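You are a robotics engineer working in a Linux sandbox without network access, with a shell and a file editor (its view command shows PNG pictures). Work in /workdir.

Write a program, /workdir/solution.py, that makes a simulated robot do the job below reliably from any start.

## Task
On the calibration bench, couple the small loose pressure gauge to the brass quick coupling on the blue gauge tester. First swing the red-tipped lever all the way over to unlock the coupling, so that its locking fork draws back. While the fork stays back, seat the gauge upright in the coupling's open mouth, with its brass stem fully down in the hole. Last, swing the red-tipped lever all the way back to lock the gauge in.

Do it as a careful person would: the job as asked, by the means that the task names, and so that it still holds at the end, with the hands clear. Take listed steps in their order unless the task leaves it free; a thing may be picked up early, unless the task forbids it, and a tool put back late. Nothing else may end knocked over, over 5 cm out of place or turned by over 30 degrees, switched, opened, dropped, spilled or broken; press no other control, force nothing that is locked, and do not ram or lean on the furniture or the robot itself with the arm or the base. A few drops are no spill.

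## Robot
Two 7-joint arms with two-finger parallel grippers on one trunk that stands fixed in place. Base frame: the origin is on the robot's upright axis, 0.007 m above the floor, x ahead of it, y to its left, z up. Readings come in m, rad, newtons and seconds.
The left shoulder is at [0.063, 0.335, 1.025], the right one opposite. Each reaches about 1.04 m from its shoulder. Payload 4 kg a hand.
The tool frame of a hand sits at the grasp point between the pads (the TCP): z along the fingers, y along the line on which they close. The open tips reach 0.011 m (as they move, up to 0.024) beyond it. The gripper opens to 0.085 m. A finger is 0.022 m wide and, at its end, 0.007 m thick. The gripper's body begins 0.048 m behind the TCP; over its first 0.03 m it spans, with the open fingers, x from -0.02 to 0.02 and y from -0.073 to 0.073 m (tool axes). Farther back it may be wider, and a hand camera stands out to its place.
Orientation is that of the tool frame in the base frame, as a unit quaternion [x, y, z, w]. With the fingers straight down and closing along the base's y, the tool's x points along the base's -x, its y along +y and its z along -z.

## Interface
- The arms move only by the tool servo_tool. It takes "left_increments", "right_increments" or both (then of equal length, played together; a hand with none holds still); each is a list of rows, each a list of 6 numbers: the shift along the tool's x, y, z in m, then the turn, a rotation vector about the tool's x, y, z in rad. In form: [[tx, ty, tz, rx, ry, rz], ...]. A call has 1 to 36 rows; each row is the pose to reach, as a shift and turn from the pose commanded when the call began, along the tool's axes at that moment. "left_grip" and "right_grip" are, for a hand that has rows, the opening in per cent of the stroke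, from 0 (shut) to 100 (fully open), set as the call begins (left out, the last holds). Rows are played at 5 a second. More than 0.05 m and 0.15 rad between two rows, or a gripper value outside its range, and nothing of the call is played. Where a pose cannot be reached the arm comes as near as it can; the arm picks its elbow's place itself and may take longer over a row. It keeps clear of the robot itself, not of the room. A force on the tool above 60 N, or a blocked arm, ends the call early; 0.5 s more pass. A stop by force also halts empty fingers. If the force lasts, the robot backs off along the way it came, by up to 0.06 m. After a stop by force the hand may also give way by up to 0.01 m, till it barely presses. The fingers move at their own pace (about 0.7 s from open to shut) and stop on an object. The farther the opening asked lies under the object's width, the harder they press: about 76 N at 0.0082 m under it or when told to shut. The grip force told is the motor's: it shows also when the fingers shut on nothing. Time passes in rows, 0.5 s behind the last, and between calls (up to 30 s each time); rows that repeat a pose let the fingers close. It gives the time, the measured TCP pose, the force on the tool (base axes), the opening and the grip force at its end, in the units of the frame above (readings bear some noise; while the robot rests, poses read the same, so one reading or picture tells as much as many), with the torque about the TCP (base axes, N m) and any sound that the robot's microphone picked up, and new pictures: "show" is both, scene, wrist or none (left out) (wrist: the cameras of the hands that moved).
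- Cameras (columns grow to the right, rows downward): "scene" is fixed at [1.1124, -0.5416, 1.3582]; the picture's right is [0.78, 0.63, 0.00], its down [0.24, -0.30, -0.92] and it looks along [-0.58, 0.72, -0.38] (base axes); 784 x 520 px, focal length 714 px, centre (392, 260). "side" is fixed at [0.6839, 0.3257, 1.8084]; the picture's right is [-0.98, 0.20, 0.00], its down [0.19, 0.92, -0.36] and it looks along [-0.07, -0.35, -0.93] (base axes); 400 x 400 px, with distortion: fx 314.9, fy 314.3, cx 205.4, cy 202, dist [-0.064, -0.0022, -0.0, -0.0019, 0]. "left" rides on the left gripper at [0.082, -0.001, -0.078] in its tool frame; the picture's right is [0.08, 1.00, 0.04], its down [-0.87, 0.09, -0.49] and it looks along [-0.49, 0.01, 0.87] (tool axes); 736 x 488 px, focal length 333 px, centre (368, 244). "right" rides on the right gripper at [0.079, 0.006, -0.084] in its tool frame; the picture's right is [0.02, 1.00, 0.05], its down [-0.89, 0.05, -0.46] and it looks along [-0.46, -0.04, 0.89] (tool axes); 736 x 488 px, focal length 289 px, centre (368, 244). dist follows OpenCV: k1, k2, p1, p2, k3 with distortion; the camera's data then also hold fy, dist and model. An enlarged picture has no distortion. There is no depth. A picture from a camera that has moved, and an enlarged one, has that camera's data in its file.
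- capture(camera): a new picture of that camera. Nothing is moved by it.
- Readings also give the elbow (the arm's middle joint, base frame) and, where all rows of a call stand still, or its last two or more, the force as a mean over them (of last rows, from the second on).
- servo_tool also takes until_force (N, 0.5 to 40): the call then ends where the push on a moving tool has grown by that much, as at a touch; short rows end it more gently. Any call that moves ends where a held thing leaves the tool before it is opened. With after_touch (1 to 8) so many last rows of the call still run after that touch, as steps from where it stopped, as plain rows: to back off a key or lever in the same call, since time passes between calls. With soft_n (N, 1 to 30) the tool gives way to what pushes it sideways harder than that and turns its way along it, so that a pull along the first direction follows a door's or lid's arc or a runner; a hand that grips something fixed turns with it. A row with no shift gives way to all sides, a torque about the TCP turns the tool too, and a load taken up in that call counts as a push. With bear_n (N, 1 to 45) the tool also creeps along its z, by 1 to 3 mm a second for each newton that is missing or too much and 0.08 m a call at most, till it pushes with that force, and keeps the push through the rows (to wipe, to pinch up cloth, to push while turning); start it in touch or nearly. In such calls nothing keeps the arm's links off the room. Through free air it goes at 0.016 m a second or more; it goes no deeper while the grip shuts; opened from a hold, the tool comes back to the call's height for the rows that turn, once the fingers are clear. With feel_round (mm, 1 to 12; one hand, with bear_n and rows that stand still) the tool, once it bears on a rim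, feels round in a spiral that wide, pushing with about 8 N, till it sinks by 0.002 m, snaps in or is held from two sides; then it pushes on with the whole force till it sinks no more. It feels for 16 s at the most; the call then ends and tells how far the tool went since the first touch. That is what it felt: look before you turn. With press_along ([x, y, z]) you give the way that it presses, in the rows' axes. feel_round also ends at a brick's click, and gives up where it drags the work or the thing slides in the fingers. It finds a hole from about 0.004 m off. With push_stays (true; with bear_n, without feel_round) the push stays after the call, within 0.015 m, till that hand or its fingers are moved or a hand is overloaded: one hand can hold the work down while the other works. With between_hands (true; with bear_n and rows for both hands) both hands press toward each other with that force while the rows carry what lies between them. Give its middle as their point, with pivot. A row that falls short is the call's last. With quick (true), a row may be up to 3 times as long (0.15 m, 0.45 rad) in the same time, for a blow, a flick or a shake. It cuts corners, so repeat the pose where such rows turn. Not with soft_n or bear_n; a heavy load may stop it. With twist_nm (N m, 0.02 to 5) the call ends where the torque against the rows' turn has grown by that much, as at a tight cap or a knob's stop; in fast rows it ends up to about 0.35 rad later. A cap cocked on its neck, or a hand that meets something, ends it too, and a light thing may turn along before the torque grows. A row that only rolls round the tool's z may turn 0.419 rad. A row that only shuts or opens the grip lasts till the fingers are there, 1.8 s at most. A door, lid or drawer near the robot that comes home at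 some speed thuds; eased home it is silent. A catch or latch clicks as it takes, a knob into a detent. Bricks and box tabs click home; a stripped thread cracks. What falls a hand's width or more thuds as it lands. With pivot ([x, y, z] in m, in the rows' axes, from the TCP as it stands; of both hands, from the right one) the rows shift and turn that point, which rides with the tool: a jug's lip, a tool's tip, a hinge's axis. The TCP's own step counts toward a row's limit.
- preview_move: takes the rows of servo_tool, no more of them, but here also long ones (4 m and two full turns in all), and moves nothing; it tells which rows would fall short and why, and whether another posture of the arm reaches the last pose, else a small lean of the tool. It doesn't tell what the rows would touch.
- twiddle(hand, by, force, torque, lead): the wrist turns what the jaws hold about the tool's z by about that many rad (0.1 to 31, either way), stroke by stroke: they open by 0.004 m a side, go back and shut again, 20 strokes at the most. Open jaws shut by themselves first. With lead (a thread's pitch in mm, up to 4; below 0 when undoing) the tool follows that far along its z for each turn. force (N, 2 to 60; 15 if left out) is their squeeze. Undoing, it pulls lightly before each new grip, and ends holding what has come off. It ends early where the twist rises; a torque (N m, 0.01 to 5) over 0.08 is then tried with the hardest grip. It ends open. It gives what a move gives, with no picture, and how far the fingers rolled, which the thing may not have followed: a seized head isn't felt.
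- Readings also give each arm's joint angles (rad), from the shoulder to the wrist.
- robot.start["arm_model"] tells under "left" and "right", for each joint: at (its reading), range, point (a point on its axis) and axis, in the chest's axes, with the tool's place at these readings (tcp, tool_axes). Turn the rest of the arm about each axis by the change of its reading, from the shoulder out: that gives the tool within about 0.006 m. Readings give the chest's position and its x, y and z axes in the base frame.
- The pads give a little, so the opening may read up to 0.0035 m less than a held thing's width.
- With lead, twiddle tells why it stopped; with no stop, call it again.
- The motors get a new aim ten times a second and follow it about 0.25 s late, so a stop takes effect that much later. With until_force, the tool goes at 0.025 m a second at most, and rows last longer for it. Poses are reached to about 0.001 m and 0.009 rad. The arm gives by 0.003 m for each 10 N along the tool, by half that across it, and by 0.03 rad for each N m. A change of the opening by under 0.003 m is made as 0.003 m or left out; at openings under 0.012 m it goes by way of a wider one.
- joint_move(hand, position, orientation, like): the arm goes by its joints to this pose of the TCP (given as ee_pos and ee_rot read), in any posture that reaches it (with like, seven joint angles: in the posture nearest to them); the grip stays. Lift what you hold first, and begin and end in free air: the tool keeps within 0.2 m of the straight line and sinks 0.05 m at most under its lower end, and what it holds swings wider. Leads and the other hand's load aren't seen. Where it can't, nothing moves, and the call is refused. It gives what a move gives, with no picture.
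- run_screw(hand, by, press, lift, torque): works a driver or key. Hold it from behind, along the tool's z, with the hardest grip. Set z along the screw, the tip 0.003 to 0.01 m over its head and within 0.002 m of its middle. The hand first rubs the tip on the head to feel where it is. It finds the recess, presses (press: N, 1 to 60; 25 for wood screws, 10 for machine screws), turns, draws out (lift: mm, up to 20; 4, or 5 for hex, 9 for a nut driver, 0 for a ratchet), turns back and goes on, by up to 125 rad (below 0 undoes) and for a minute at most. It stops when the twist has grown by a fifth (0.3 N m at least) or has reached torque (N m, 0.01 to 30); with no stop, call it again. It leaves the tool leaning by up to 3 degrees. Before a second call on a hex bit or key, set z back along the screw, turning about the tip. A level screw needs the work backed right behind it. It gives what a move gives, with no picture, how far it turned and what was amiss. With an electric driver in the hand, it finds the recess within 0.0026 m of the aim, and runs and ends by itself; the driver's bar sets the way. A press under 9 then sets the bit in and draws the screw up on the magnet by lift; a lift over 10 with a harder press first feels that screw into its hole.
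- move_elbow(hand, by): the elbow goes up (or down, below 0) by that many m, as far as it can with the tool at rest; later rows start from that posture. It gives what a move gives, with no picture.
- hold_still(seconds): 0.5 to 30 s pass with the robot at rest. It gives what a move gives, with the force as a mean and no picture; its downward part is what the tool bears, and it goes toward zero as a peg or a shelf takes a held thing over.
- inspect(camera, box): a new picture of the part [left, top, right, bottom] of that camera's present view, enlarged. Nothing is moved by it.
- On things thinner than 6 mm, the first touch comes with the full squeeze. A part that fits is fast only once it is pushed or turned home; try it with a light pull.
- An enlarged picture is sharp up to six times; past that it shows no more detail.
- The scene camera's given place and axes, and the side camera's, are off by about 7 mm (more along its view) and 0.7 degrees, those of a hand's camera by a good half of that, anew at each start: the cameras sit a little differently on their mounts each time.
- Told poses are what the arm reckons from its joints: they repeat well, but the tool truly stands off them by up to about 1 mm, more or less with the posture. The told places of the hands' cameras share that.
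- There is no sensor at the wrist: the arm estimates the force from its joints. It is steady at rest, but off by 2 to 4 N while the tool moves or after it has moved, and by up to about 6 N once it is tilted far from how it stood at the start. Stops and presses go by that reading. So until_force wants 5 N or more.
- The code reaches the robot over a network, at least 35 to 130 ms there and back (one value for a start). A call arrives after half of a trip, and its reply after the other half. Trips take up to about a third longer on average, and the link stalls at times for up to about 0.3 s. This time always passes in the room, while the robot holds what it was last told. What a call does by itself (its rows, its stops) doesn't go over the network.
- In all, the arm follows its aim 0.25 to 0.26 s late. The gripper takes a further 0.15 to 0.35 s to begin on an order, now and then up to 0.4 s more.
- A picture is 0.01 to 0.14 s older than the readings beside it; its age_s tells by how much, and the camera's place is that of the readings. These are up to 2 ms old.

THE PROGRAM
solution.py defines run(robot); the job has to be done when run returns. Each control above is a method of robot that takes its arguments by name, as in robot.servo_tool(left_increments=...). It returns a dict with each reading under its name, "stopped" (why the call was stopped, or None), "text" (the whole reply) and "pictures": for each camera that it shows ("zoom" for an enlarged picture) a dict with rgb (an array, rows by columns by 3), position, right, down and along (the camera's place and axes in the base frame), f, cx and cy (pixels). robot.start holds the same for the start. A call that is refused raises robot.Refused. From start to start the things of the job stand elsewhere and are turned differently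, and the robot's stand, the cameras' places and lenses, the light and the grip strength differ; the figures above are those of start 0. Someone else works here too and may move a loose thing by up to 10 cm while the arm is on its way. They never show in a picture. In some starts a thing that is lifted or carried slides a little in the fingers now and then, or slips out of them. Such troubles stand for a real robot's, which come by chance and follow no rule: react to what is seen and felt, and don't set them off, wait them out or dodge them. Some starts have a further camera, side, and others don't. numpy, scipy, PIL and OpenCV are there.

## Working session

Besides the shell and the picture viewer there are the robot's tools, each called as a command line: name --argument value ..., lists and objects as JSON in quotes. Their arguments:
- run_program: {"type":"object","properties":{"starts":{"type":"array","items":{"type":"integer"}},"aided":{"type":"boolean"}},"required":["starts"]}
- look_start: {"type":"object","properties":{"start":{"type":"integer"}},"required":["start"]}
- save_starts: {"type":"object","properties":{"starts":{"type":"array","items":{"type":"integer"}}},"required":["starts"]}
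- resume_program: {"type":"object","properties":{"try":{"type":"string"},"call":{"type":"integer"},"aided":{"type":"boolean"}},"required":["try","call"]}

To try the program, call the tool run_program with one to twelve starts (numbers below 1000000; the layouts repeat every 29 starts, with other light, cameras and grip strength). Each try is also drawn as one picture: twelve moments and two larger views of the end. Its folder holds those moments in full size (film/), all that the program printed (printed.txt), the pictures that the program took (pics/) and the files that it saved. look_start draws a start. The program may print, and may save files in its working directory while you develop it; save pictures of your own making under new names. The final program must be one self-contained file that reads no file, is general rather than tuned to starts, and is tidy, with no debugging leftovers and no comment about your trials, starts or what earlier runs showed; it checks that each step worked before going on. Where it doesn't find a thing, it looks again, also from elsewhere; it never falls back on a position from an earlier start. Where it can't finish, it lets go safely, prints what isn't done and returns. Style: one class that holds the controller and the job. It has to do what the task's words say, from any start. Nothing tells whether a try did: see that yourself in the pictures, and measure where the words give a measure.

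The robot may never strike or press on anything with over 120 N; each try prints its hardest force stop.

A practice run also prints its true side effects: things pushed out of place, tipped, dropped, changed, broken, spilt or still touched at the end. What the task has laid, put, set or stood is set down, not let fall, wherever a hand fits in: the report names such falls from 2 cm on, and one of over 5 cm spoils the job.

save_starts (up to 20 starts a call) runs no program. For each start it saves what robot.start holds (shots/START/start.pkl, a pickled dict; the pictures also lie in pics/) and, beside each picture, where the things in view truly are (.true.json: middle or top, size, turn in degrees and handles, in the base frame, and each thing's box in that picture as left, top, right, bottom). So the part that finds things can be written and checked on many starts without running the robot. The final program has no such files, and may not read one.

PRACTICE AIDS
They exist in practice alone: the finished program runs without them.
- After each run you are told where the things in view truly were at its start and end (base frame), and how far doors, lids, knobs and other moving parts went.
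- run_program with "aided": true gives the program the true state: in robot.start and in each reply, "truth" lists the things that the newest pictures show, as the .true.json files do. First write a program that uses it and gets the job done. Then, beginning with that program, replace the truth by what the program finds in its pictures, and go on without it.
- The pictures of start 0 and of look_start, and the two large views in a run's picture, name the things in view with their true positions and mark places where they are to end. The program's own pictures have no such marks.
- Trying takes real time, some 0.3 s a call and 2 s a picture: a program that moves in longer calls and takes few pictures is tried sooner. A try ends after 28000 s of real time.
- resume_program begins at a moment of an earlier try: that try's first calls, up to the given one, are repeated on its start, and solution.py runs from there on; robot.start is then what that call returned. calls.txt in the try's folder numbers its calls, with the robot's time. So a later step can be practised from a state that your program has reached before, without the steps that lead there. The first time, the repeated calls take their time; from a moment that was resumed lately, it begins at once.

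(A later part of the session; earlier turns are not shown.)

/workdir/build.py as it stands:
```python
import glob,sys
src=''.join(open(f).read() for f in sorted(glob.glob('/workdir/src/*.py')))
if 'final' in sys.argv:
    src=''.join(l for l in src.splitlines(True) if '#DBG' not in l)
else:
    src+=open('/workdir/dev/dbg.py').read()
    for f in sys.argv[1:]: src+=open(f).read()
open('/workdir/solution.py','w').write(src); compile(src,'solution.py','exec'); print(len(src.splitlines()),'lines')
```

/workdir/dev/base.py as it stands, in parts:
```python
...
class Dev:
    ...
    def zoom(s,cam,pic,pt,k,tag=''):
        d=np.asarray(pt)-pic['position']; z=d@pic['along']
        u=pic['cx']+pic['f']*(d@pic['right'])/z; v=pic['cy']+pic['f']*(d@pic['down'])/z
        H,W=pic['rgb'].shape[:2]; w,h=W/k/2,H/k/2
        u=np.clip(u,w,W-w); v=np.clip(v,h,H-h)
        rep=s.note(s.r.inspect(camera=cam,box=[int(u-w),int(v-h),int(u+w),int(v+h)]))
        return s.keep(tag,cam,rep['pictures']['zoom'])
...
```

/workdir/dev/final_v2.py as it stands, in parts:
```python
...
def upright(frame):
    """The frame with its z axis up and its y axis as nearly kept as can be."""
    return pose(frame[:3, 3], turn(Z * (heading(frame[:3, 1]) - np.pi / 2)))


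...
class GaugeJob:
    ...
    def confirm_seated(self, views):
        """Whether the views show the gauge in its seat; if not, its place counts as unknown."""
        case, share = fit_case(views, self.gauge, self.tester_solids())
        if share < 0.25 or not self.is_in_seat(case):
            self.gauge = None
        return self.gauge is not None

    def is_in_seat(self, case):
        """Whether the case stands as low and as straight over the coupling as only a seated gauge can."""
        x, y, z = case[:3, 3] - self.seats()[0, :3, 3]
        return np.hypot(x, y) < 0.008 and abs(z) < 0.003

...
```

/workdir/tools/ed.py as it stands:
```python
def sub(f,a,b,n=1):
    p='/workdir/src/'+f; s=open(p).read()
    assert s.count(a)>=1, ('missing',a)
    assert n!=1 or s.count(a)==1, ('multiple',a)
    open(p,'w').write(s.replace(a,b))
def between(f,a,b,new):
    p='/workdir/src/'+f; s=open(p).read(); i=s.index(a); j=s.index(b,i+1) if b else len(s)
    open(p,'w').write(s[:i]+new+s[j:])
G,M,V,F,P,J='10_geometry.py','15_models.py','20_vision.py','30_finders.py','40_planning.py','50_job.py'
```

View /workdir/runs/044_start261/film.png

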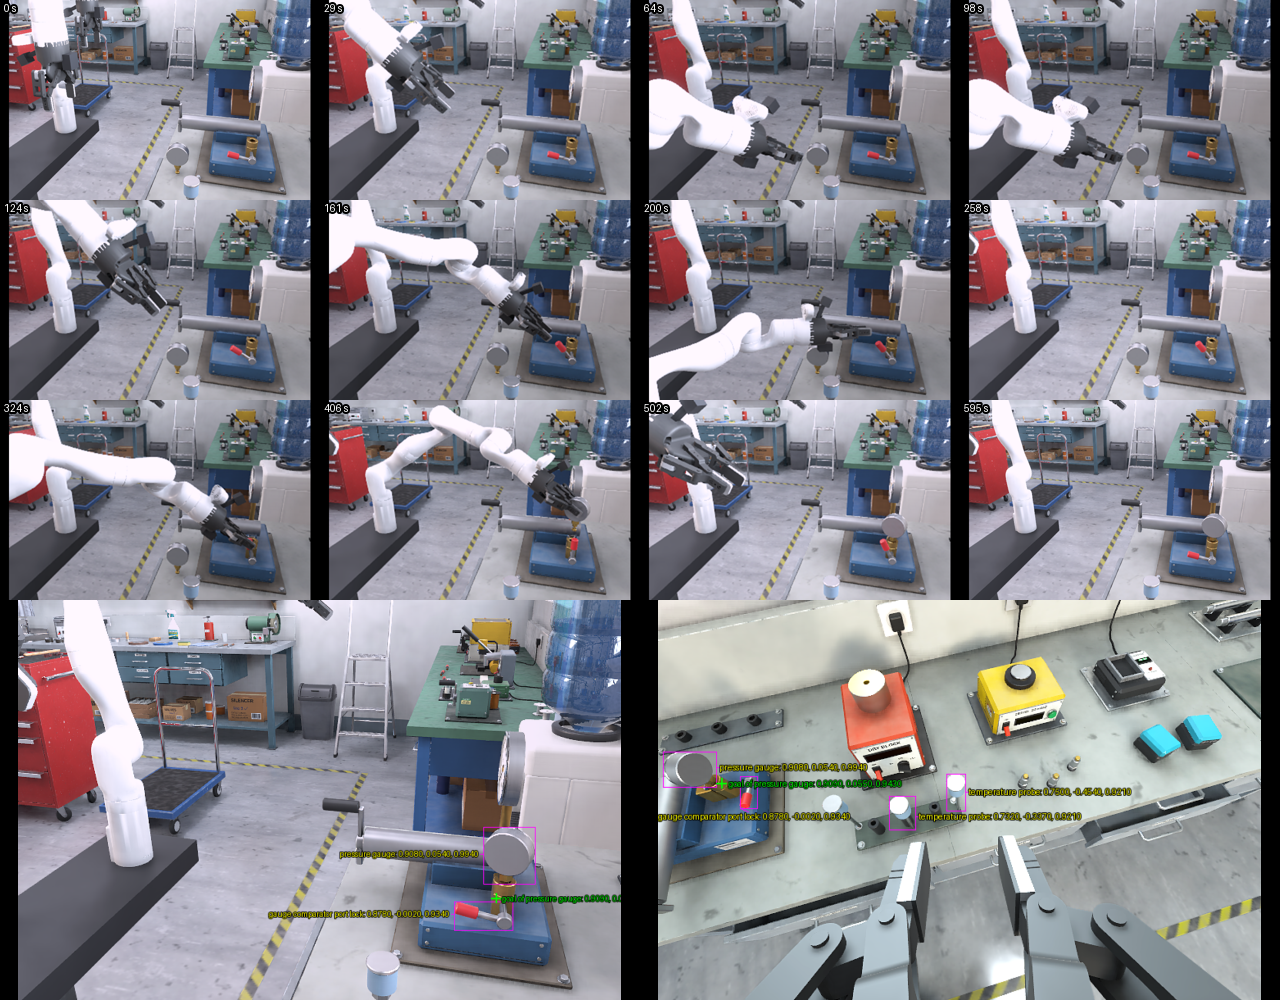

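View /workdir/runs/044_start255/film.png

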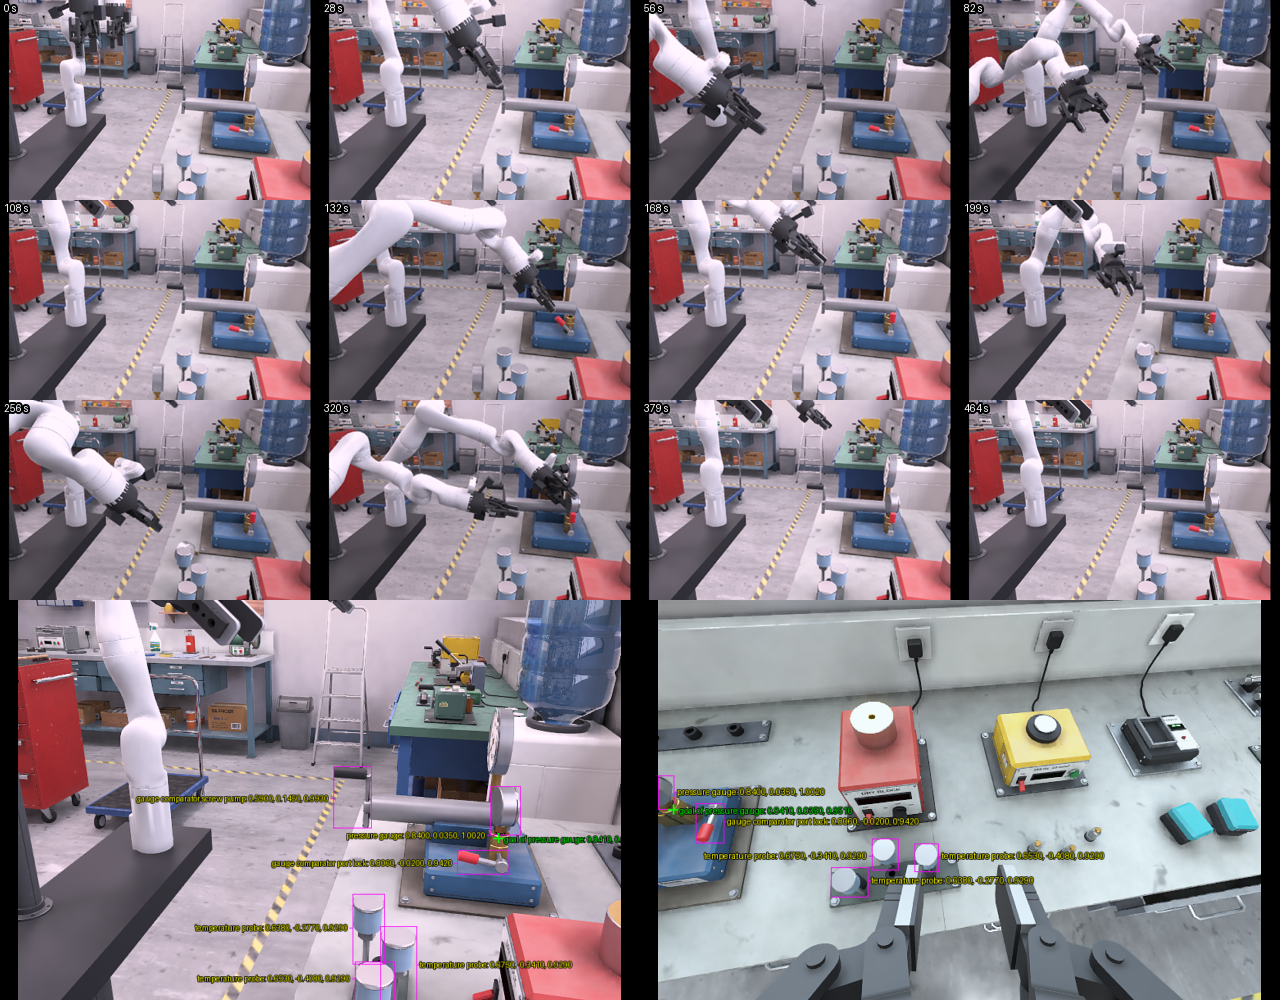

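View /workdir/runs/044_start258/film.png

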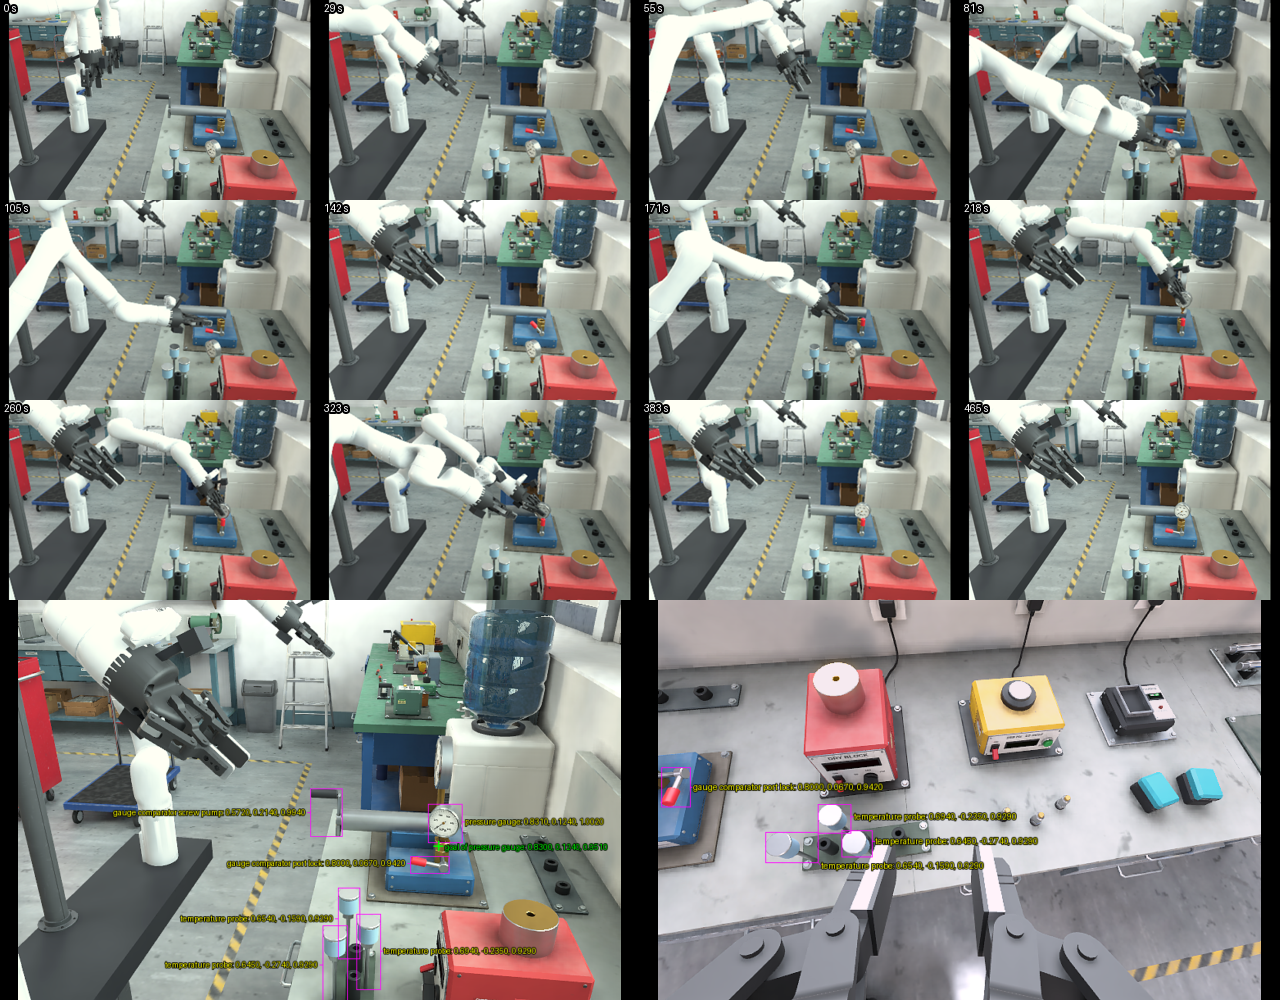

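```bash
cd /workdir; sed -n '85,116p' runs/044_start255/calls.txt | cut -c1-160; cat > /tmp/m.py <<'E'
import cv2, glob, numpy as np, sys
for s in (255, 258):
    fs = sorted(glob.glob(f'runs/044_start{s}/pics/*zoom.png'))[4:]
    ims=[]
    for f in fs:
        im=cv2.resize(cv2.imread(f),(300,199),interpolation=cv2.INTER_AREA); cv2.putText(im,f.split('/')[-1][:3],(3,16),0,.55,(0,255,255),2); ims.append(im)
    ims += [ims[0]*0]*(-len(ims)%6)
    cv2.imwrite(f'v/z{s}.png', np.vstack([np.hstack(ims[i:i+6]) for i in range(0,len(ims),6)]))
E
python3 /tmp/m.py
```

```text
85 160.7 s move_elbow
86 160.8 s inspect
87 161.0 s preview_move
88 163.4 s servo_tool
89 165.2 s servo_tool
90 165.4 s inspect
91 168.4 s servo_tool
92 170.7 s servo_tool
93 172.9 s servo_tool
94 175.1 s servo_tool
95 175.2 s preview_move
96 177.7 s servo_tool
97 180.1 s servo_tool
98 182.6 s servo_tool
99 184.8 s servo_tool
100 184.9 s preview_move
101 185.1 s inspect
102 188.4 s servo_tool
103 190.2 s servo_tool
104 192.0 s servo_tool
105 194.0 s servo_tool
106 196.4 s servo_tool
107 198.7 s servo_tool
108 201.1 s servo_tool
109 203.3 s servo_tool
110 205.5 s servo_tool
111 205.6 s preview_move
112 207.4 s servo_tool
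113 209.2 s servo_tool
114 209.3 s capture
115 209.5 s preview_move
116 211.6 s servo_tool
```

View /workdir/v/z255.png

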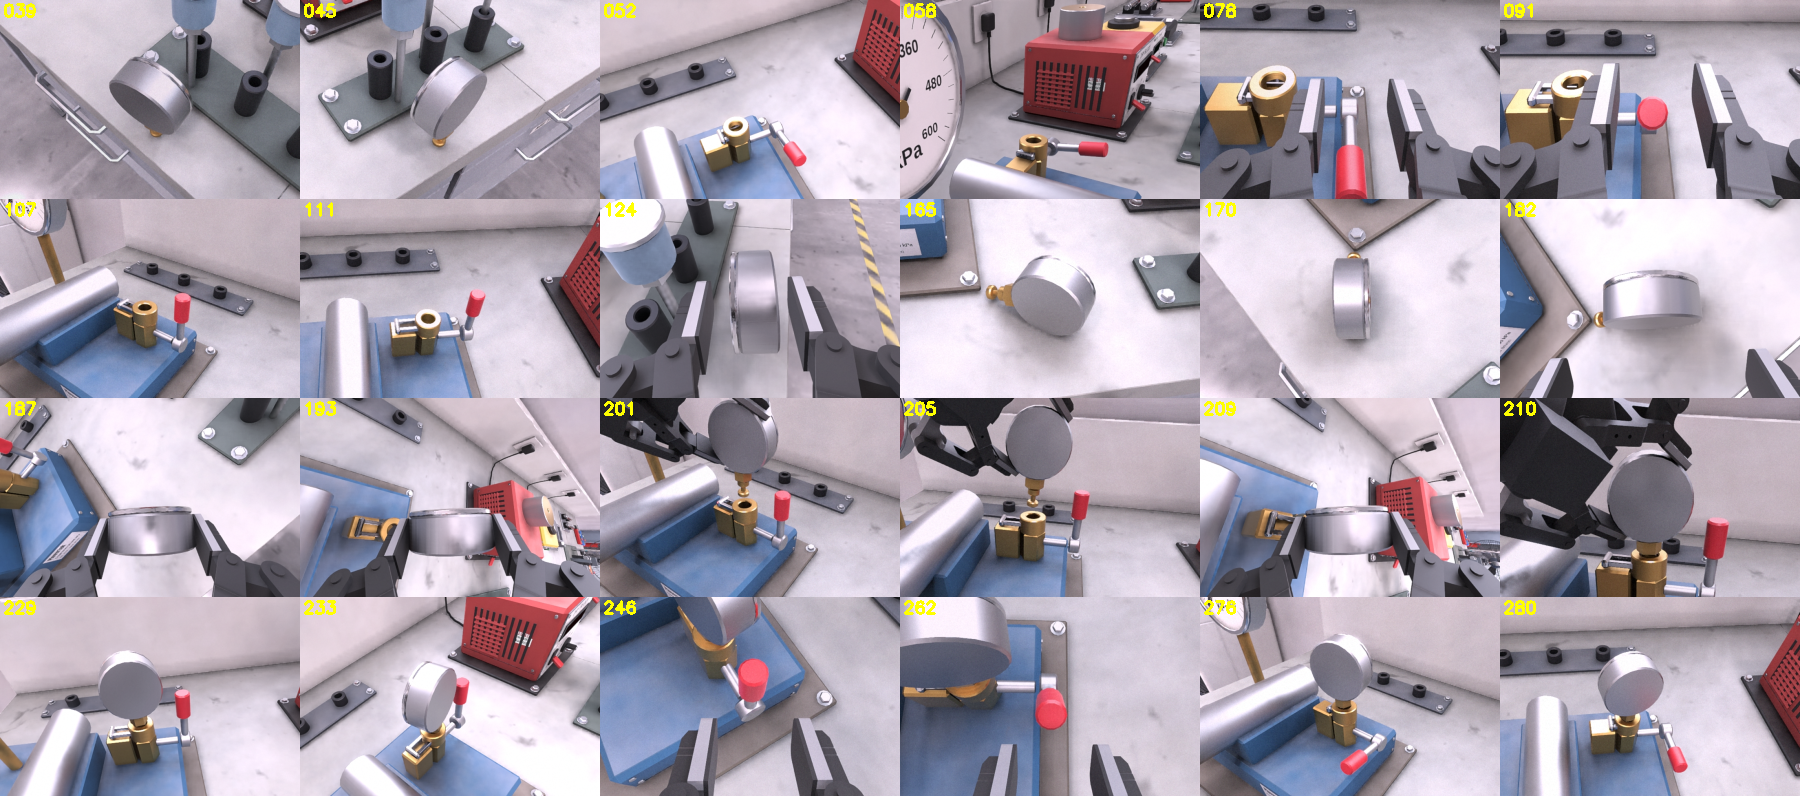

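View /workdir/v/z258.png

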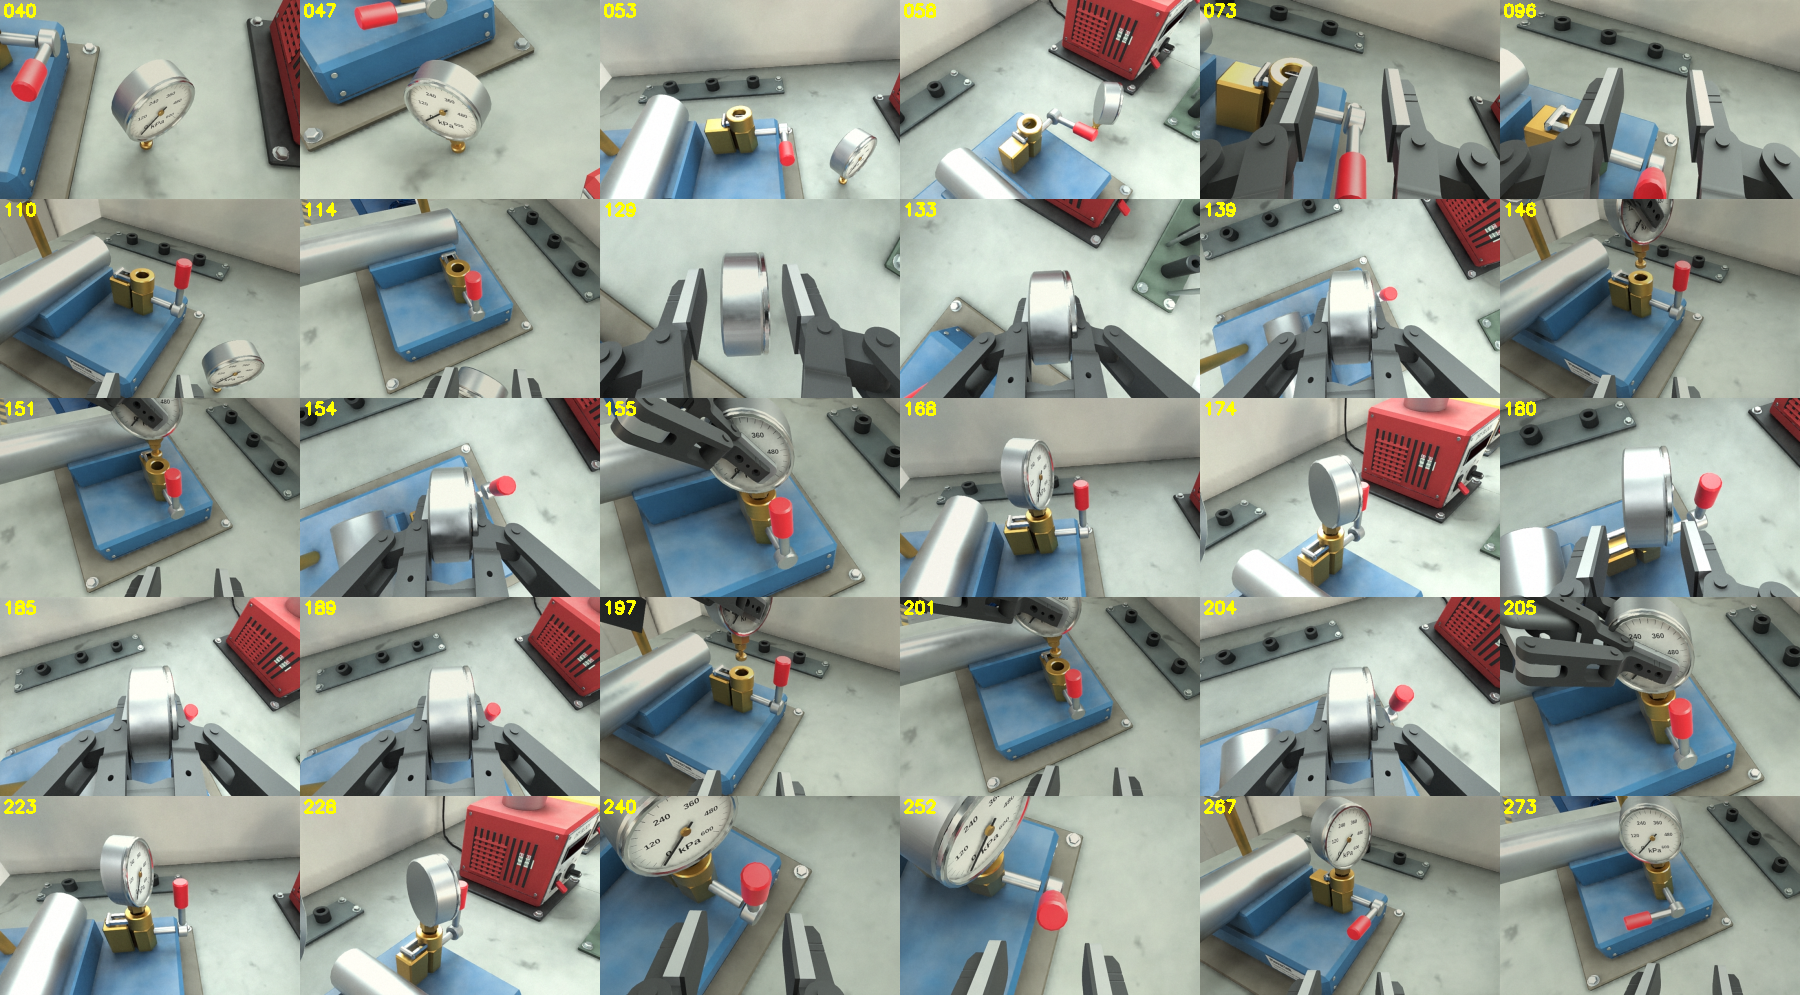

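```bash
cd /workdir; sed -n '100,200p' runs/044_start258/calls.txt | cut -c1-160 | paste - - - 
```

```text
100 198.8 s servo_tool	101 201.1 s servo_tool	102 203.4 s servo_tool
103 205.4 s servo_tool	104 205.5 s preview_move	105 205.7 s inspect
106 209.1 s servo_tool	107 211.2 s servo_tool	108 213.2 s servo_tool
109 213.3 s inspect	110 213.8 s preview_move	111 216.0 s servo_tool
112 218.0 s servo_tool	113 218.2 s preview_move	114 218.3 s inspect
115 218.7 s preview_move	116 220.3 s servo_tool	117 220.5 s preview_move
118 222.7 s servo_tool	119 225.7 s servo_tool	120 227.9 s servo_tool
121 228.1 s inspect	122 228.3 s preview_move	123 230.2 s servo_tool
124 231.8 s servo_tool	125 231.9 s inspect	126 233.9 s servo_tool
127 239.2 s servo_tool	128 239.4 s inspect	129 239.5 s inspect
130 242.5 s servo_tool	131 244.6 s servo_tool	132 247.8 s servo_tool
133 259.7 s joint_move	134 261.6 s servo_tool	135 264.0 s servo_tool
136 264.1 s preview_move	137 266.0 s servo_tool	138 267.8 s servo_tool
139 271.2 s move_elbow	140 271.3 s inspect	141 271.5 s preview_move
142 274.3 s servo_tool	143 276.9 s servo_tool	144 282.2 s move_elbow
145 282.3 s inspect	146 284.4 s servo_tool	147 284.6 s preview_move
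148 286.8 s servo_tool	149 288.6 s servo_tool	150 288.7 s preview_move
151 288.9 s inspect	152 292.1 s servo_tool	153 294.3 s servo_tool
154 296.5 s servo_tool	155 296.7 s inspect	156 297.1 s preview_move
157 298.5 s servo_tool	158 298.6 s preview_move	159 298.7 s inspect
160 299.1 s preview_move	161 300.7 s servo_tool	162 300.9 s preview_move
163 303.1 s servo_tool	164 306.1 s servo_tool	165 308.3 s servo_tool
166 308.4 s inspect	167 308.6 s preview_move	168 310.6 s servo_tool
169 312.3 s servo_tool	170 312.4 s inspect	171 314.6 s servo_tool
172 319.9 s servo_tool	173 320.0 s inspect	174 320.2 s inspect
175 322.9 s servo_tool	176 325.1 s servo_tool	177 328.3 s servo_tool
178 339.4 s joint_move	179 341.2 s servo_tool	180 343.7 s servo_tool
181 345.9 s servo_tool	182 349.3 s servo_tool	183 351.3 s servo_tool
184 361.9 s joint_move	185 362.1 s preview_move	186 364.3 s servo_tool
187 366.9 s servo_tool	188 369.1 s servo_tool	189 369.2 s inspect
190 369.4 s preview_move	191 371.6 s servo_tool	192 373.9 s servo_tool
193 377.1 s move_elbow	194 377.2 s inspect	195 380.4 s servo_tool
196 382.7 s servo_tool	197 393.0 s joint_move	198 394.4 s servo_tool
199 394.5 s preview_move	200 396.5 s servo_tool	
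```

```bash
cd /workdir; cat > solution.py <<'E'
def run(robot):
    s = robot.start
    print(s.get("stopped"))
    for k in ("t", "left_ee_pos", "left_opening", "left_finger_force", "left_ft_force", "right_ee_pos", "right_opening", "right_finger_force"):
        print(k, s.get(k))
    print([t for t in s.get("truth") or [] if t["name"] == "pressure gauge"])
E
```

```text
(no output)
```

resume_program --try "044_start255" --call 103 --aided true

```text
start 255: the program ran to its end; ended at 190 s after 0 calls; force stops 0; side effects: gauge is still touched; picture: runs/045_start255/film.png
truly, at the start (base frame, m): gauge comparator port lock middle [0.806, -0.02, 0.942], turned to 80.0 degrees (shut 0.0, open 80.0); pressure gauge middle [0.575, -0.283, 0.902], turned 98.0 degrees; gauge comparator test port top [0.841, 0.035, 0.951], turned -92.0 degrees; gauge comparator screw pump middle [0.59, 0.145, 0.993], turned to -0.0 degrees (shut 0.0, open 3600.0); temperature probe middle [0.638, -0.277, 0.929], turned -107.0 degrees; temperature probe middle [0.675, -0.341, 0.929], turned -99.0 degrees
truly, at the end (base frame, m): gauge comparator port lock middle [0.839, -0.021, 0.969], turned to 0.0 degrees (shut 0.0, open 80.0); pressure gauge middle [0.574, -0.283, 0.902], turned 97.0 degrees; gauge comparator test port top [0.841, 0.035, 0.951], turned -92.0 degrees; temperature probe middle [0.638, -0.277, 0.929], turned -107.0 degrees; temperature probe middle [0.675, -0.341, 0.929], turned -99.0 degrees; temperature probe middle [0.653, -0.408, 0.929], turned -92.0 degrees; dry block calibrator power switch middle [0.78, -0.301, 0.901], turned to -0.0 degrees (shut 0.0, open 56.0); dry block calibrator heat knob middle [0.782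, -0.365, 0.903], turned to 0.0 degrees (shut 0.0, open 120.0); calibration bench gauges drawer middle [0.74, -0.111, 0.719], slid to 0.0 (shut 0.0, open 0.326); vibration sensor middle [0.664, -0.639, 0.875], turned -93.0 degrees; calibration bench sensors drawer middle [0.74, -0.111, 0.586], slid to 0.0 (shut 0.0, open 0.326); calibration bench adaptors drawer middle [0.72, -0.611, 0.719], slid to 0.0 (shut 0.0, open 0.326); gauge comparator screw pump middle [0.59, 0.145, 0.993], turned to -0.0 degrees (shut 0.0, open 3600.0); gauge comparator locking fork middle [0.842, 0.065, 0.961], slid to 0.0 (shut 0.0, open 0.018); vibration sensor middle [0.641, -0.708, 0.875], turned -82.0 degrees; vibration calibrator power switch middle [0.806, -0.649, 0.893], turned to -0.0 degrees (shut 0.0, open 56.0)
truly, parts that move: gauge comparator port lock turns from 0 (shut) to 80 (open) degrees: 80 at the start, -0 to 80 on the way, 0 at the end; gauge comparator screw pump turns from 0 (shut) to 3600 (open) degrees: -0 at the start, -0 to -0 on the way, -0 at the end; dry block calibrator power switch turns from 0 (shut) to 56 (open) degrees: -0 at the start, -0 to -0 on the way, -0 at the end; dry block calibrator heat knob turns from 0 (shut) to 120 (open) degrees: 0 at the start, 0 to 0 on the way, 0 at the end; gauge comparator locking fork slides from 0 (shut) to 18 (open) mm: 18 at the start, 0 to 18 on the way, 0 at the end; gauge comparator vent valve turns from 0 (shut) to 90 (open) degrees: 0 at the start, 0 to 0 on the way, 0 at the end; vibration calibrator power switch turns from 0 (shut) to 56 (open) degrees: -0 at the start, -0 to -0 on the way, -0 at the end; calibration bench adaptors drawer slides from 0 (shut) to 326 (open) mm: 0 at the start, 0 to 0 on the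 way, 0 at the end
None
t 190.2
left_ee_pos [0.5733, -0.2778, 0.9218]
left_opening 0.0241
left_finger_force 18.5
left_ft_force [2.5, -0.9, -0.9]
right_ee_pos [0.5269, -0.4224, 1.3265]
right_opening 0.0338
right_finger_force 0.1
[{'name': 'pressure gauge', 'centre': [0.574, -0.283, 0.902], 'size': [0.068, 0.024, 0.102], 'yaw': 97.0, 'tilt': 0, 'foot_top_z': [0.851, 0.953]}]
```

resume_program --try "044_start255" --call 104 --aided true

```text
start 255: the program ran to its end; ended at 192 s after 0 calls; force stops 0; side effects: gauge is still touched; picture: runs/046_start255/film.png
truly, at the start (base frame, m): gauge comparator port lock middle [0.806, -0.02, 0.942], turned to 80.0 degrees (shut 0.0, open 80.0); pressure gauge middle [0.575, -0.283, 0.902], turned 98.0 degrees; gauge comparator test port top [0.841, 0.035, 0.951], turned -92.0 degrees; gauge comparator screw pump middle [0.59, 0.145, 0.993], turned to -0.0 degrees (shut 0.0, open 3600.0); temperature probe middle [0.638, -0.277, 0.929], turned -107.0 degrees; temperature probe middle [0.675, -0.341, 0.929], turned -99.0 degrees
truly, at the end (base frame, m): gauge comparator port lock middle [0.839, -0.021, 0.969], turned to 0.0 degrees (shut 0.0, open 80.0); pressure gauge middle [0.574, -0.282, 0.962], turned 97.0 degrees; gauge comparator test port top [0.841, 0.035, 0.951], turned -92.0 degrees; temperature probe middle [0.638, -0.277, 0.929], turned -107.0 degrees; temperature probe middle [0.675, -0.341, 0.929], turned -99.0 degrees; temperature probe middle [0.653, -0.408, 0.929], turned -92.0 degrees; dry block calibrator power switch middle [0.78, -0.301, 0.901], turned to -0.0 degrees (shut 0.0, open 56.0); dry block calibrator heat knob middle [0.782, -0.365, 0.903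], turned to 0.0 degrees (shut 0.0, open 120.0); vibration sensor middle [0.664, -0.639, 0.875], turned -93.0 degrees; gauge comparator screw pump middle [0.59, 0.145, 0.993], turned to -0.0 degrees (shut 0.0, open 3600.0); gauge comparator locking fork middle [0.842, 0.065, 0.961], slid to 0.0 (shut 0.0, open 0.018); vibration calibrator power switch middle [0.806, -0.649, 0.893], turned to -0.0 degrees (shut 0.0, open 56.0); calibration bench adaptors drawer middle [0.72, -0.611, 0.719], slid to 0.0 (shut 0.0, open 0.326); vibration sensor middle [0.641, -0.708, 0.875], turned -82.0 degrees
truly, parts that move: gauge comparator port lock turns from 0 (shut) to 80 (open) degrees: 80 at the start, 0 to 80 on the way, 0 at the end; gauge comparator screw pump turns from 0 (shut) to 3600 (open) degrees: -0 at the start, -0 to -0 on the way, -0 at the end; dry block calibrator power switch turns from 0 (shut) to 56 (open) degrees: -0 at the start, -0 to -0 on the way, -0 at the end; dry block calibrator heat knob turns from 0 (shut) to 120 (open) degrees: 0 at the start, 0 to 0 on the way, 0 at the end; calibration bench adaptors drawer slides from 0 (shut) to 326 (open) mm: 0 at the start, 0 to 0 on the way, 0 at the end; gauge comparator locking fork slides from 0 (shut) to 18 (open) mm: 0 at the start, 0 to 0 on the way, 0 at the end; vibration calibrator power switch turns from 0 (shut) to 56 (open) degrees: -0 at the start, -0 to -0 on the way, -0 at the end
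None
t 192.2
left_ee_pos [0.5732, -0.2777, 0.9813]
left_opening 0.0241
left_finger_force 18.8
left_ft_force [1.9, -0.4, 0.3]
right_ee_pos [0.5266, -0.4225, 1.3266]
right_opening 0.0338
right_finger_force 0.0
[{'name': 'pressure gauge', 'centre': [0.574, -0.282, 0.962], 'size': [0.068, 0.024, 0.102], 'yaw': 97.0, 'tilt': 0, 'foot_top_z': [0.911, 1.013]}]
```

```bash
cd /workdir; python3 build.py
```

```text
1707 lines
```

run_program --starts '[258]' --aided true

```text
start 258: the program ran to its end; ended at 636 s after 320 calls; force stops 0; side effects: none; picture: runs/047_start258/film.png
truly, at the start (base frame, m): gauge comparator port lock middle [0.8, 0.067, 0.942], turned to 80.0 degrees (shut 0.0, open 80.0); pressure gauge middle [0.797, -0.026, 0.902], turned -52.0 degrees; gauge comparator test port top [0.83, 0.124, 0.951], turned -88.0 degrees; gauge comparator screw pump middle [0.572, 0.214, 0.994], turned to -0.0 degrees (shut 0.0, open 3600.0); temperature probe middle [0.654, -0.159, 0.929], turned -84.0 degrees; temperature probe middle [0.645, -0.274, 0.929], turned -125.0 degrees; temperature probe middle [0.694, -0.235, 0.929], turned -102.0 degrees
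truly, at the end (base frame, m): gauge comparator port lock middle [0.8, 0.067, 0.942], turned to 80.0 degrees (shut 0.0, open 80.0); pressure gauge middle [0.831, 0.124, 1.002], turned 131.0 degrees; gauge comparator test port top [0.83, 0.124, 0.951], turned -88.0 degrees; temperature probe middle [0.645, -0.274, 0.929], turned -125.0 degrees; gauge comparator screw pump middle [0.572, 0.214, 0.994], turned to -0.0 degrees (shut 0.0, open 3600.0); temperature probe middle [0.694, -0.235, 0.929], turned -102.0 degrees; temperature probe middle [0.654, -0.159, 0.929], turned -84.0 degrees
truly, parts that move: gauge comparator port lock turns from 0 (shut) to 80 (open) degrees: 80 at the start, -0 to 80 on the way, 80 at the end; gauge comparator screw pump turns from 0 (shut) to 3600 (open) degrees: -0 at the start, -0 to -0 on the way, -0 at the end; gauge comparator vent valve turns from 0 (shut) to 90 (open) degrees: 0 at the start, 0 to 0 on the way, 0 at the end; dry block calibrator power switch turns from 0 (shut) to 56 (open) degrees: -0 at the start, -0 to -0 on the way, -0 at the end; dry block calibrator heat knob turns from 0 (shut) to 120 (open) degrees: 0 at the start, 0 to 0 on the way, 0 at the end; gauge comparator locking fork slides from 0 (shut) to 18 (open) mm: 18 at the start, -0 to 18 on the way, 18 at the end; calibration bench gauges drawer slides from 0 (shut) to 326 (open) mm: 37.9 at the start, 37.9 to 37.9 on the way, 37.9 at the end; calibration bench sensors drawer slides from 0 (shut) to 326 (open) mm: 0 at the start, 0 to 0 on the way, 0 at the end
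```

```bash
cd /workdir; d=$(ls -d runs/*_start258 | tail -1); echo $d; grep -v -E "probe|  arm|elbow" $d/notes.txt | cut -c1-200
```

```text
runs/047_start258
0/0 STEP finding the tester and the gauge
16/4 calib left 0.851 [-0.8 -3.3 -2.9] [-0.1 -0.1 -0.1]
16/6 calib right 0.839 [2.2 1.3 10.0] [-0.3 0.2 -0.2]
16/8 tester 0.449 [829.0 124.2 851.2] 2.2 err [-1.0 0.3 0.2] -0.098
21/9 vantage right 22.0 69.0 0.4 cost 0.194 0.33
25/13 vantage right 46.0 58.0 0.5 cost 0.352 0.614
27/16 vantage right -2.0 58.0 0.5 cost 0.352 0.618
32/20 vantage right 70.0 69.0 0.4 cost 0.264 1.1
39/25 vantage right -26.0 69.0 0.4 cost 0.264 1.2
44/29 rough 0.478 at [-37.4 -148.7 67.3] tilt 7.4 yaw 130.5 | err [0.0 2.4 -0.3] tilt 0 yaw -52.0
44/29 vantage right -1.2 47.0 0.25 cost 0.0239 0.0893
59/33 vantage right 70.8 47.0 0.4 cost 1.1 1.6
64/37 fine 0.63 at [-36.6 -150.4 66.1] tilt 0.203 yaw 128.3 stem 0.462 | err [1.1 -1.5 -1.7] tilt 0 yaw -52.0
64/37 vantage left 6.5 36.0 0.27 cost 0.0191 0.142
72/42 vantage left -53.5 47.0 0.27 cost 0.857 2.1
77/46 coupling 0.532 [831.2 125.5 852.7] 2.2 err [1.3 1.4 1.7] -0.098 lever 80.0 0.977 true 80.0
77/46 STEP unlocking the coupling
77/46 stroke right 80.0 40.0 cost 6.2 (az 5 tilt 90 roll -15)
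123/61 last look 3 0.554 [-2.0 2.3 -2.5]
129/63 hold 0.0175 89.7 [3.2 -2.5 1.9] [-0.1 0.3 0.6]
133/64   feel 40.7 aim 40.0 true 41.5 F [1.9 -0.9 -3.5] M [0.7 -0.3 0.2]
138/66 stroke right 40.7 0 cost 1.9 (az 14 tilt 90 roll -10)
143/72 last look 3 0.313 [0.0 3.0 0.1]
149/74 hold 0.0173 89.2 [2.8 1.5 1.1] [0.1 1.1 -0.5]
153/75   feel -1.1 aim 0 true 1.6 F [2.7 4.4 -2.0] M [0.3 -0.1 0.9]
154/76   feel -2.6 aim -2.0 true -0 F [-1.8 2.2 -1.0] M [-0.0 0.0 0.8]
155/77   feel -2.7 aim -4.0 true -0 F [-8.4 1.4 -2.2] M [-0.3 -1.0 -0.1]
160/79 vantage right 29.6 36.0 0.27 cost 0.0016 0.0102
164/83 vantage right 77.6 47.0 0.27 cost 1.9 2.2
168/87 coupling 0.488 [831.7 123.7 850.2] 2.2 err [1.7 -0.4 -0.8] -0.098 lever 0 0.977 true 0
168/87 STEP seating the gauge
168/87 pick left 0.024 0 cost 1.6 (az -52 tilt 40 roll 0) seat (az -18 tilt 40 roll -0)
197/99 last look 4 0.485 [-1.6 -0.6 -0.9]
203/101 hold 0.024 51.7 [-1.7 -0.1 -1.6] [0.2 0.6 0.0]
205/102 LOST stopped in row 8 (left hand): the held thing left the tool; the commanded pose is now the measured one 0.0187 {'name': 'pressure gauge', 'centre': [0.808, -0.032, 0.864], 'size': [0.068, 
209/104 SETBACK the gauge slipped out of the fingers
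217/108 STEP seating the gauge
217/108 vantage right 22.9 58.0 0.4 cost 8.08e-32 0.0104
222/112 vantage right 58.9 58.0 0.4 cost 0.0395 0.277
225/115 vantage right -13.1 58.0 0.4 cost 0.0395 0.28
229/119 vantage right 46.9 47.0 0.4 cost 0.57 0.679
234/123 vantage right -1.1 47.0 0.4 cost 0.57 0.68
241/127 rough 0.461 at [-46.1 -147.3 12.9] tilt 89.5 yaw -35.5 | err [-26.7 -7.1 -0.0] tilt 90 yaw -116.0
241/127 vantage right -0.984 58.0 0.25 cost 0.288 0.547
254/130 vantage right 71.0 36.0 0.525 cost 1.3 2.8
254/131 SHORT 18 right hand would fall short: row 15, 16, 17, 18 (row 15: joint 7 at its end (1 is at the shoulder); short by 0.025 m and 0.07 rad; another posture of the arm reaches the last pose) [0
279/139 fine 0.493 at [-45.8 -147.0 12.7] tilt 89.5 yaw 64.4 stem 0.403 | err [-1.2 -0.3 -0.3] tilt 90 yaw -116.0
279/139 pick left 0.068 2.0 cost 6.9 (az 5 tilt 39 roll 0) seat (az 19 tilt 56 roll 143)
297/149 last look 4 0.619 [0.8 -0.9 0.5]
302/151 hold 0.0672 50.3 [1.6 -2.4 2.5] [0.3 0.9 1.4]
304/152 LOST stopped in row 6 (left hand): the held thing left the tool; the commanded pose is now the measured one 0.0636 {'name': 'pressure gauge', 'centre': [0.814, -0.032, 0.863], 'size': [0.068, 
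308/154 SETBACK the gauge slipped out of the fingers
316/158 STEP seating the gauge
316/158 vantage right 23.3 58.0 0.4 cost 8.08e-32 0.00992
321/162 vantage right 59.3 58.0 0.4 cost 0.0395 0.279
324/165 vantage right -12.7 58.0 0.4 cost 0.0395 0.282
328/169 vantage right 47.3 47.0 0.4 cost 0.57 0.685
337/174 vantage right -0.725 47.0 0.4 cost 0.57 0.687
343/178 rough 0.49 at [-39.4 -146.1 13.1] tilt 89.7 yaw -38.0 | err [-26.5 -5.1 0.2] tilt 90 yaw -121.0
343/178 vantage right -1.1 58.0 0.25 cost 0.288 0.612
356/182 vantage right 70.9 36.0 0.525 cost 1.3 2.7
356/183 SHORT 18 right hand would fall short: row 15, 16, 17, 18 (row 15: joint 7 at its end (1 is at the shoulder); short by 0.027 m and 0.07 rad; another posture of the arm reaches the last pose) [0
378/191 fine 0.462 at [-39.1 -145.9 12.9] tilt 89.4 yaw 59.0 stem 0.326 | err [-1.3 -0.4 -0.1] tilt 90 yaw -121.0
378/191 pick left 0.068 2.0 cost 6.6 (az -1 tilt 39 roll 0) seat (az 19 tilt 56 roll 143)
395/201 last look 4 0.647 [0.8 -1.3 0.5]
400/203 hold 0.0672 41.4 [1.9 -2.5 1.7] [0.2 -0.2 1.0]
402/205 load 0.701 at [-38.3 -144.8 73.1] tilt 89.3 yaw 58.9 off [1.1 -0.0 0.1] foot [1.1 -0.0 0.1] | err [0.6 0.8 0.1] tilt 90 yaw -121.0
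414/213 load 0.64 at [0.7 -0.5 220.0] tilt 0.311 yaw -47.7 off [0.6 -1.0 -1.9] foot [0.6 -1.0 -1.9] | err [1.4 0.2 1.2] tilt 2 yaw 132.0
416/215 vantage right 65.5 36.0 0.432 cost 0.746 1.9
421/219 vantage right 5.5 14.0 0.338 cost 1.1 2.3
466/240 coupling 0.453 [830.1 122.9 851.4] 2.2 err [0.1 -1.1 0.4] -0.098 lever 0 1 true 0
466/240 held 0.476 at [2.5 -2.3 197.1] tilt 2.7 yaw -48.5 off [0.6 -2.6 -3.3] foot [-1.8 -0.9 -3.2] stem 0.378 | err [0.1 -0.7 -0.5] tilt 3 yaw 131.0
468/242 vantage right 53.5 36.0 0.432 cost 0.724 1.3
474/246 vantage right 5.5 14.0 0.338 cost 1.3 2.7
482/252 coupling 0.417 [833.2 125.9 851.1] 2.2 err [3.3 1.7 0.1] -0.098 lever 0 1 true 0
482/252 held 0.457 at [-1.2 -0.5 202.5] tilt 0.548 yaw -48.0 off [2.3 1.9 0.3] foot [2.6 2.5 0.3] stem 0.427 | err [3.1 1.4 0.6] tilt 0 yaw 131.0
490/254 STOP stopped in row 24 (left hand): the force on the tool changed by as muc [2.1 -2.0 1.5]
490/254 pressed [0.5 0.2 0.6] [2.1 -2.0 1.5] [0.8 0.1 1.0]
490/256 load 0.373 at [-2.9 -1.7 169.8] tilt 0.456 yaw -47.8 off [-3.4 -2.0 1.1] foot [-3.4 -2.0 1.1] | err [-0.5 -1.1 1.8] tilt 1 yaw 131.0
518/264 vantage left 30.7 36.0 0.27 cost 0.0718 0.535
527/270 vantage left -41.3 47.0 0.338 cost 0.583 1.8
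532/274 coupling 0.455 [830.8 125.6 851.9] 2.2 err [0.8 1.5 0.9] -0.098 lever 0 0.953 true 0
532/274 seated 0.574 at [0.3 -0.4 168.3] tilt 8.54e-07 yaw -48.6 off [-2.2 -0.7 1.2] foot [-2.2 -0.7 1.2] | err [0.0 1.2 1.2] tilt 0 yaw 131.0
532/274 STEP locking the gauge in
532/274 stroke right 0 40.0 cost 4.6 (az 32 tilt 50 roll -0)
558/285 last look 3 0.563 [-1.9 2.0 -1.5]
563/287 hold 0.0175 89.2 [-3.0 0.9 2.5] [-0.2 -0.0 0.4]
568/288   feel 40.3 aim 40.0 true 38.8 F [2.3 1.0 2.3] M [-0.1 0.5 -0.3]
572/290 stroke right 40.3 80.0 cost 1.1 (az 2 tilt 50 roll -0)
580/297 last look 3 0.562 [-0.1 2.8 0.0]
586/299 hold 0.018 89.7 [1.5 -1.3 0.5] [-0.1 0.1 -0.1]
590/300   feel 79.7 aim 80.0 true 77.8 F [3.6 -6.0 1.8] M [1.1 0.4 -0.2]
591/301   feel 81.7 aim 82.0 true 80.0 F [3.3 -7.2 0.6] M [1.2 0.5 -0.1]
592/302   feel 82.1 aim 84.0 true 80.0 F [4.8 -5.1 0.2] M [-0.1 0.7 -0.1]
593/303   feel 82.5 aim 86.0 true 80.0 F [7.6 -4.9 0.2] M [0.1 0.7 -0.3]
598/305 vantage right 29.6 36.0 0.27 cost 0.0016 0.0104
606/310 vantage right -18.4 36.0 0.432 cost 2.2 3.1
614/315 coupling 0.547 [830.6 123.4 848.4] 2.2 err [0.5 -0.6 -2.6] -0.098 lever 80.0 0.977 true 80.0
614/315 seated 0.57 at [0.4 -0.3 168.1] tilt 1.21e-06 yaw -48.8 off [-2.2 -2.7 -2.5] foot [-2.2 -2.7 -2.5] | err [0.0 -0.9 -2.5] tilt 0 yaw 131.0
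```

```bash
cd /workdir; cat > /tmp/e.py <<'E'
from ed import *
sub(J, '''        if share < 0.25 or not self.is_in_seat(case):
            self.gauge = None
        return self.gauge is not None''', '''        self.gauge = upright(case) if share > 0.25 and self.is_in_seat(case) else None
        return self.gauge is not None''')
E
(cd tools; python3 - < /tmp/e.py); python3 build.py final; python3 tools/lint.py; awk 'length>120' solution.py; grep -n -i -E "note\(|note_|DBG|truth|pickle|open\(" solution.py; diff dev/final_v2.py solution.py; cp solution.py dev/final_v3.py; rm -rf dev/src_v3; cp -r src dev/src_v3; md5sum solution.py
```

```text
1605 lines
undefined trouble
1120,1121c1120
<         if share < 0.25 or not self.is_in_seat(case):
<             self.gauge = None
---
>         self.gauge = upright(case) if share > 0.25 and self.is_in_seat(case) else None
8cbe8f1dd98c702b43b48f918181d1d9  solution.py
```

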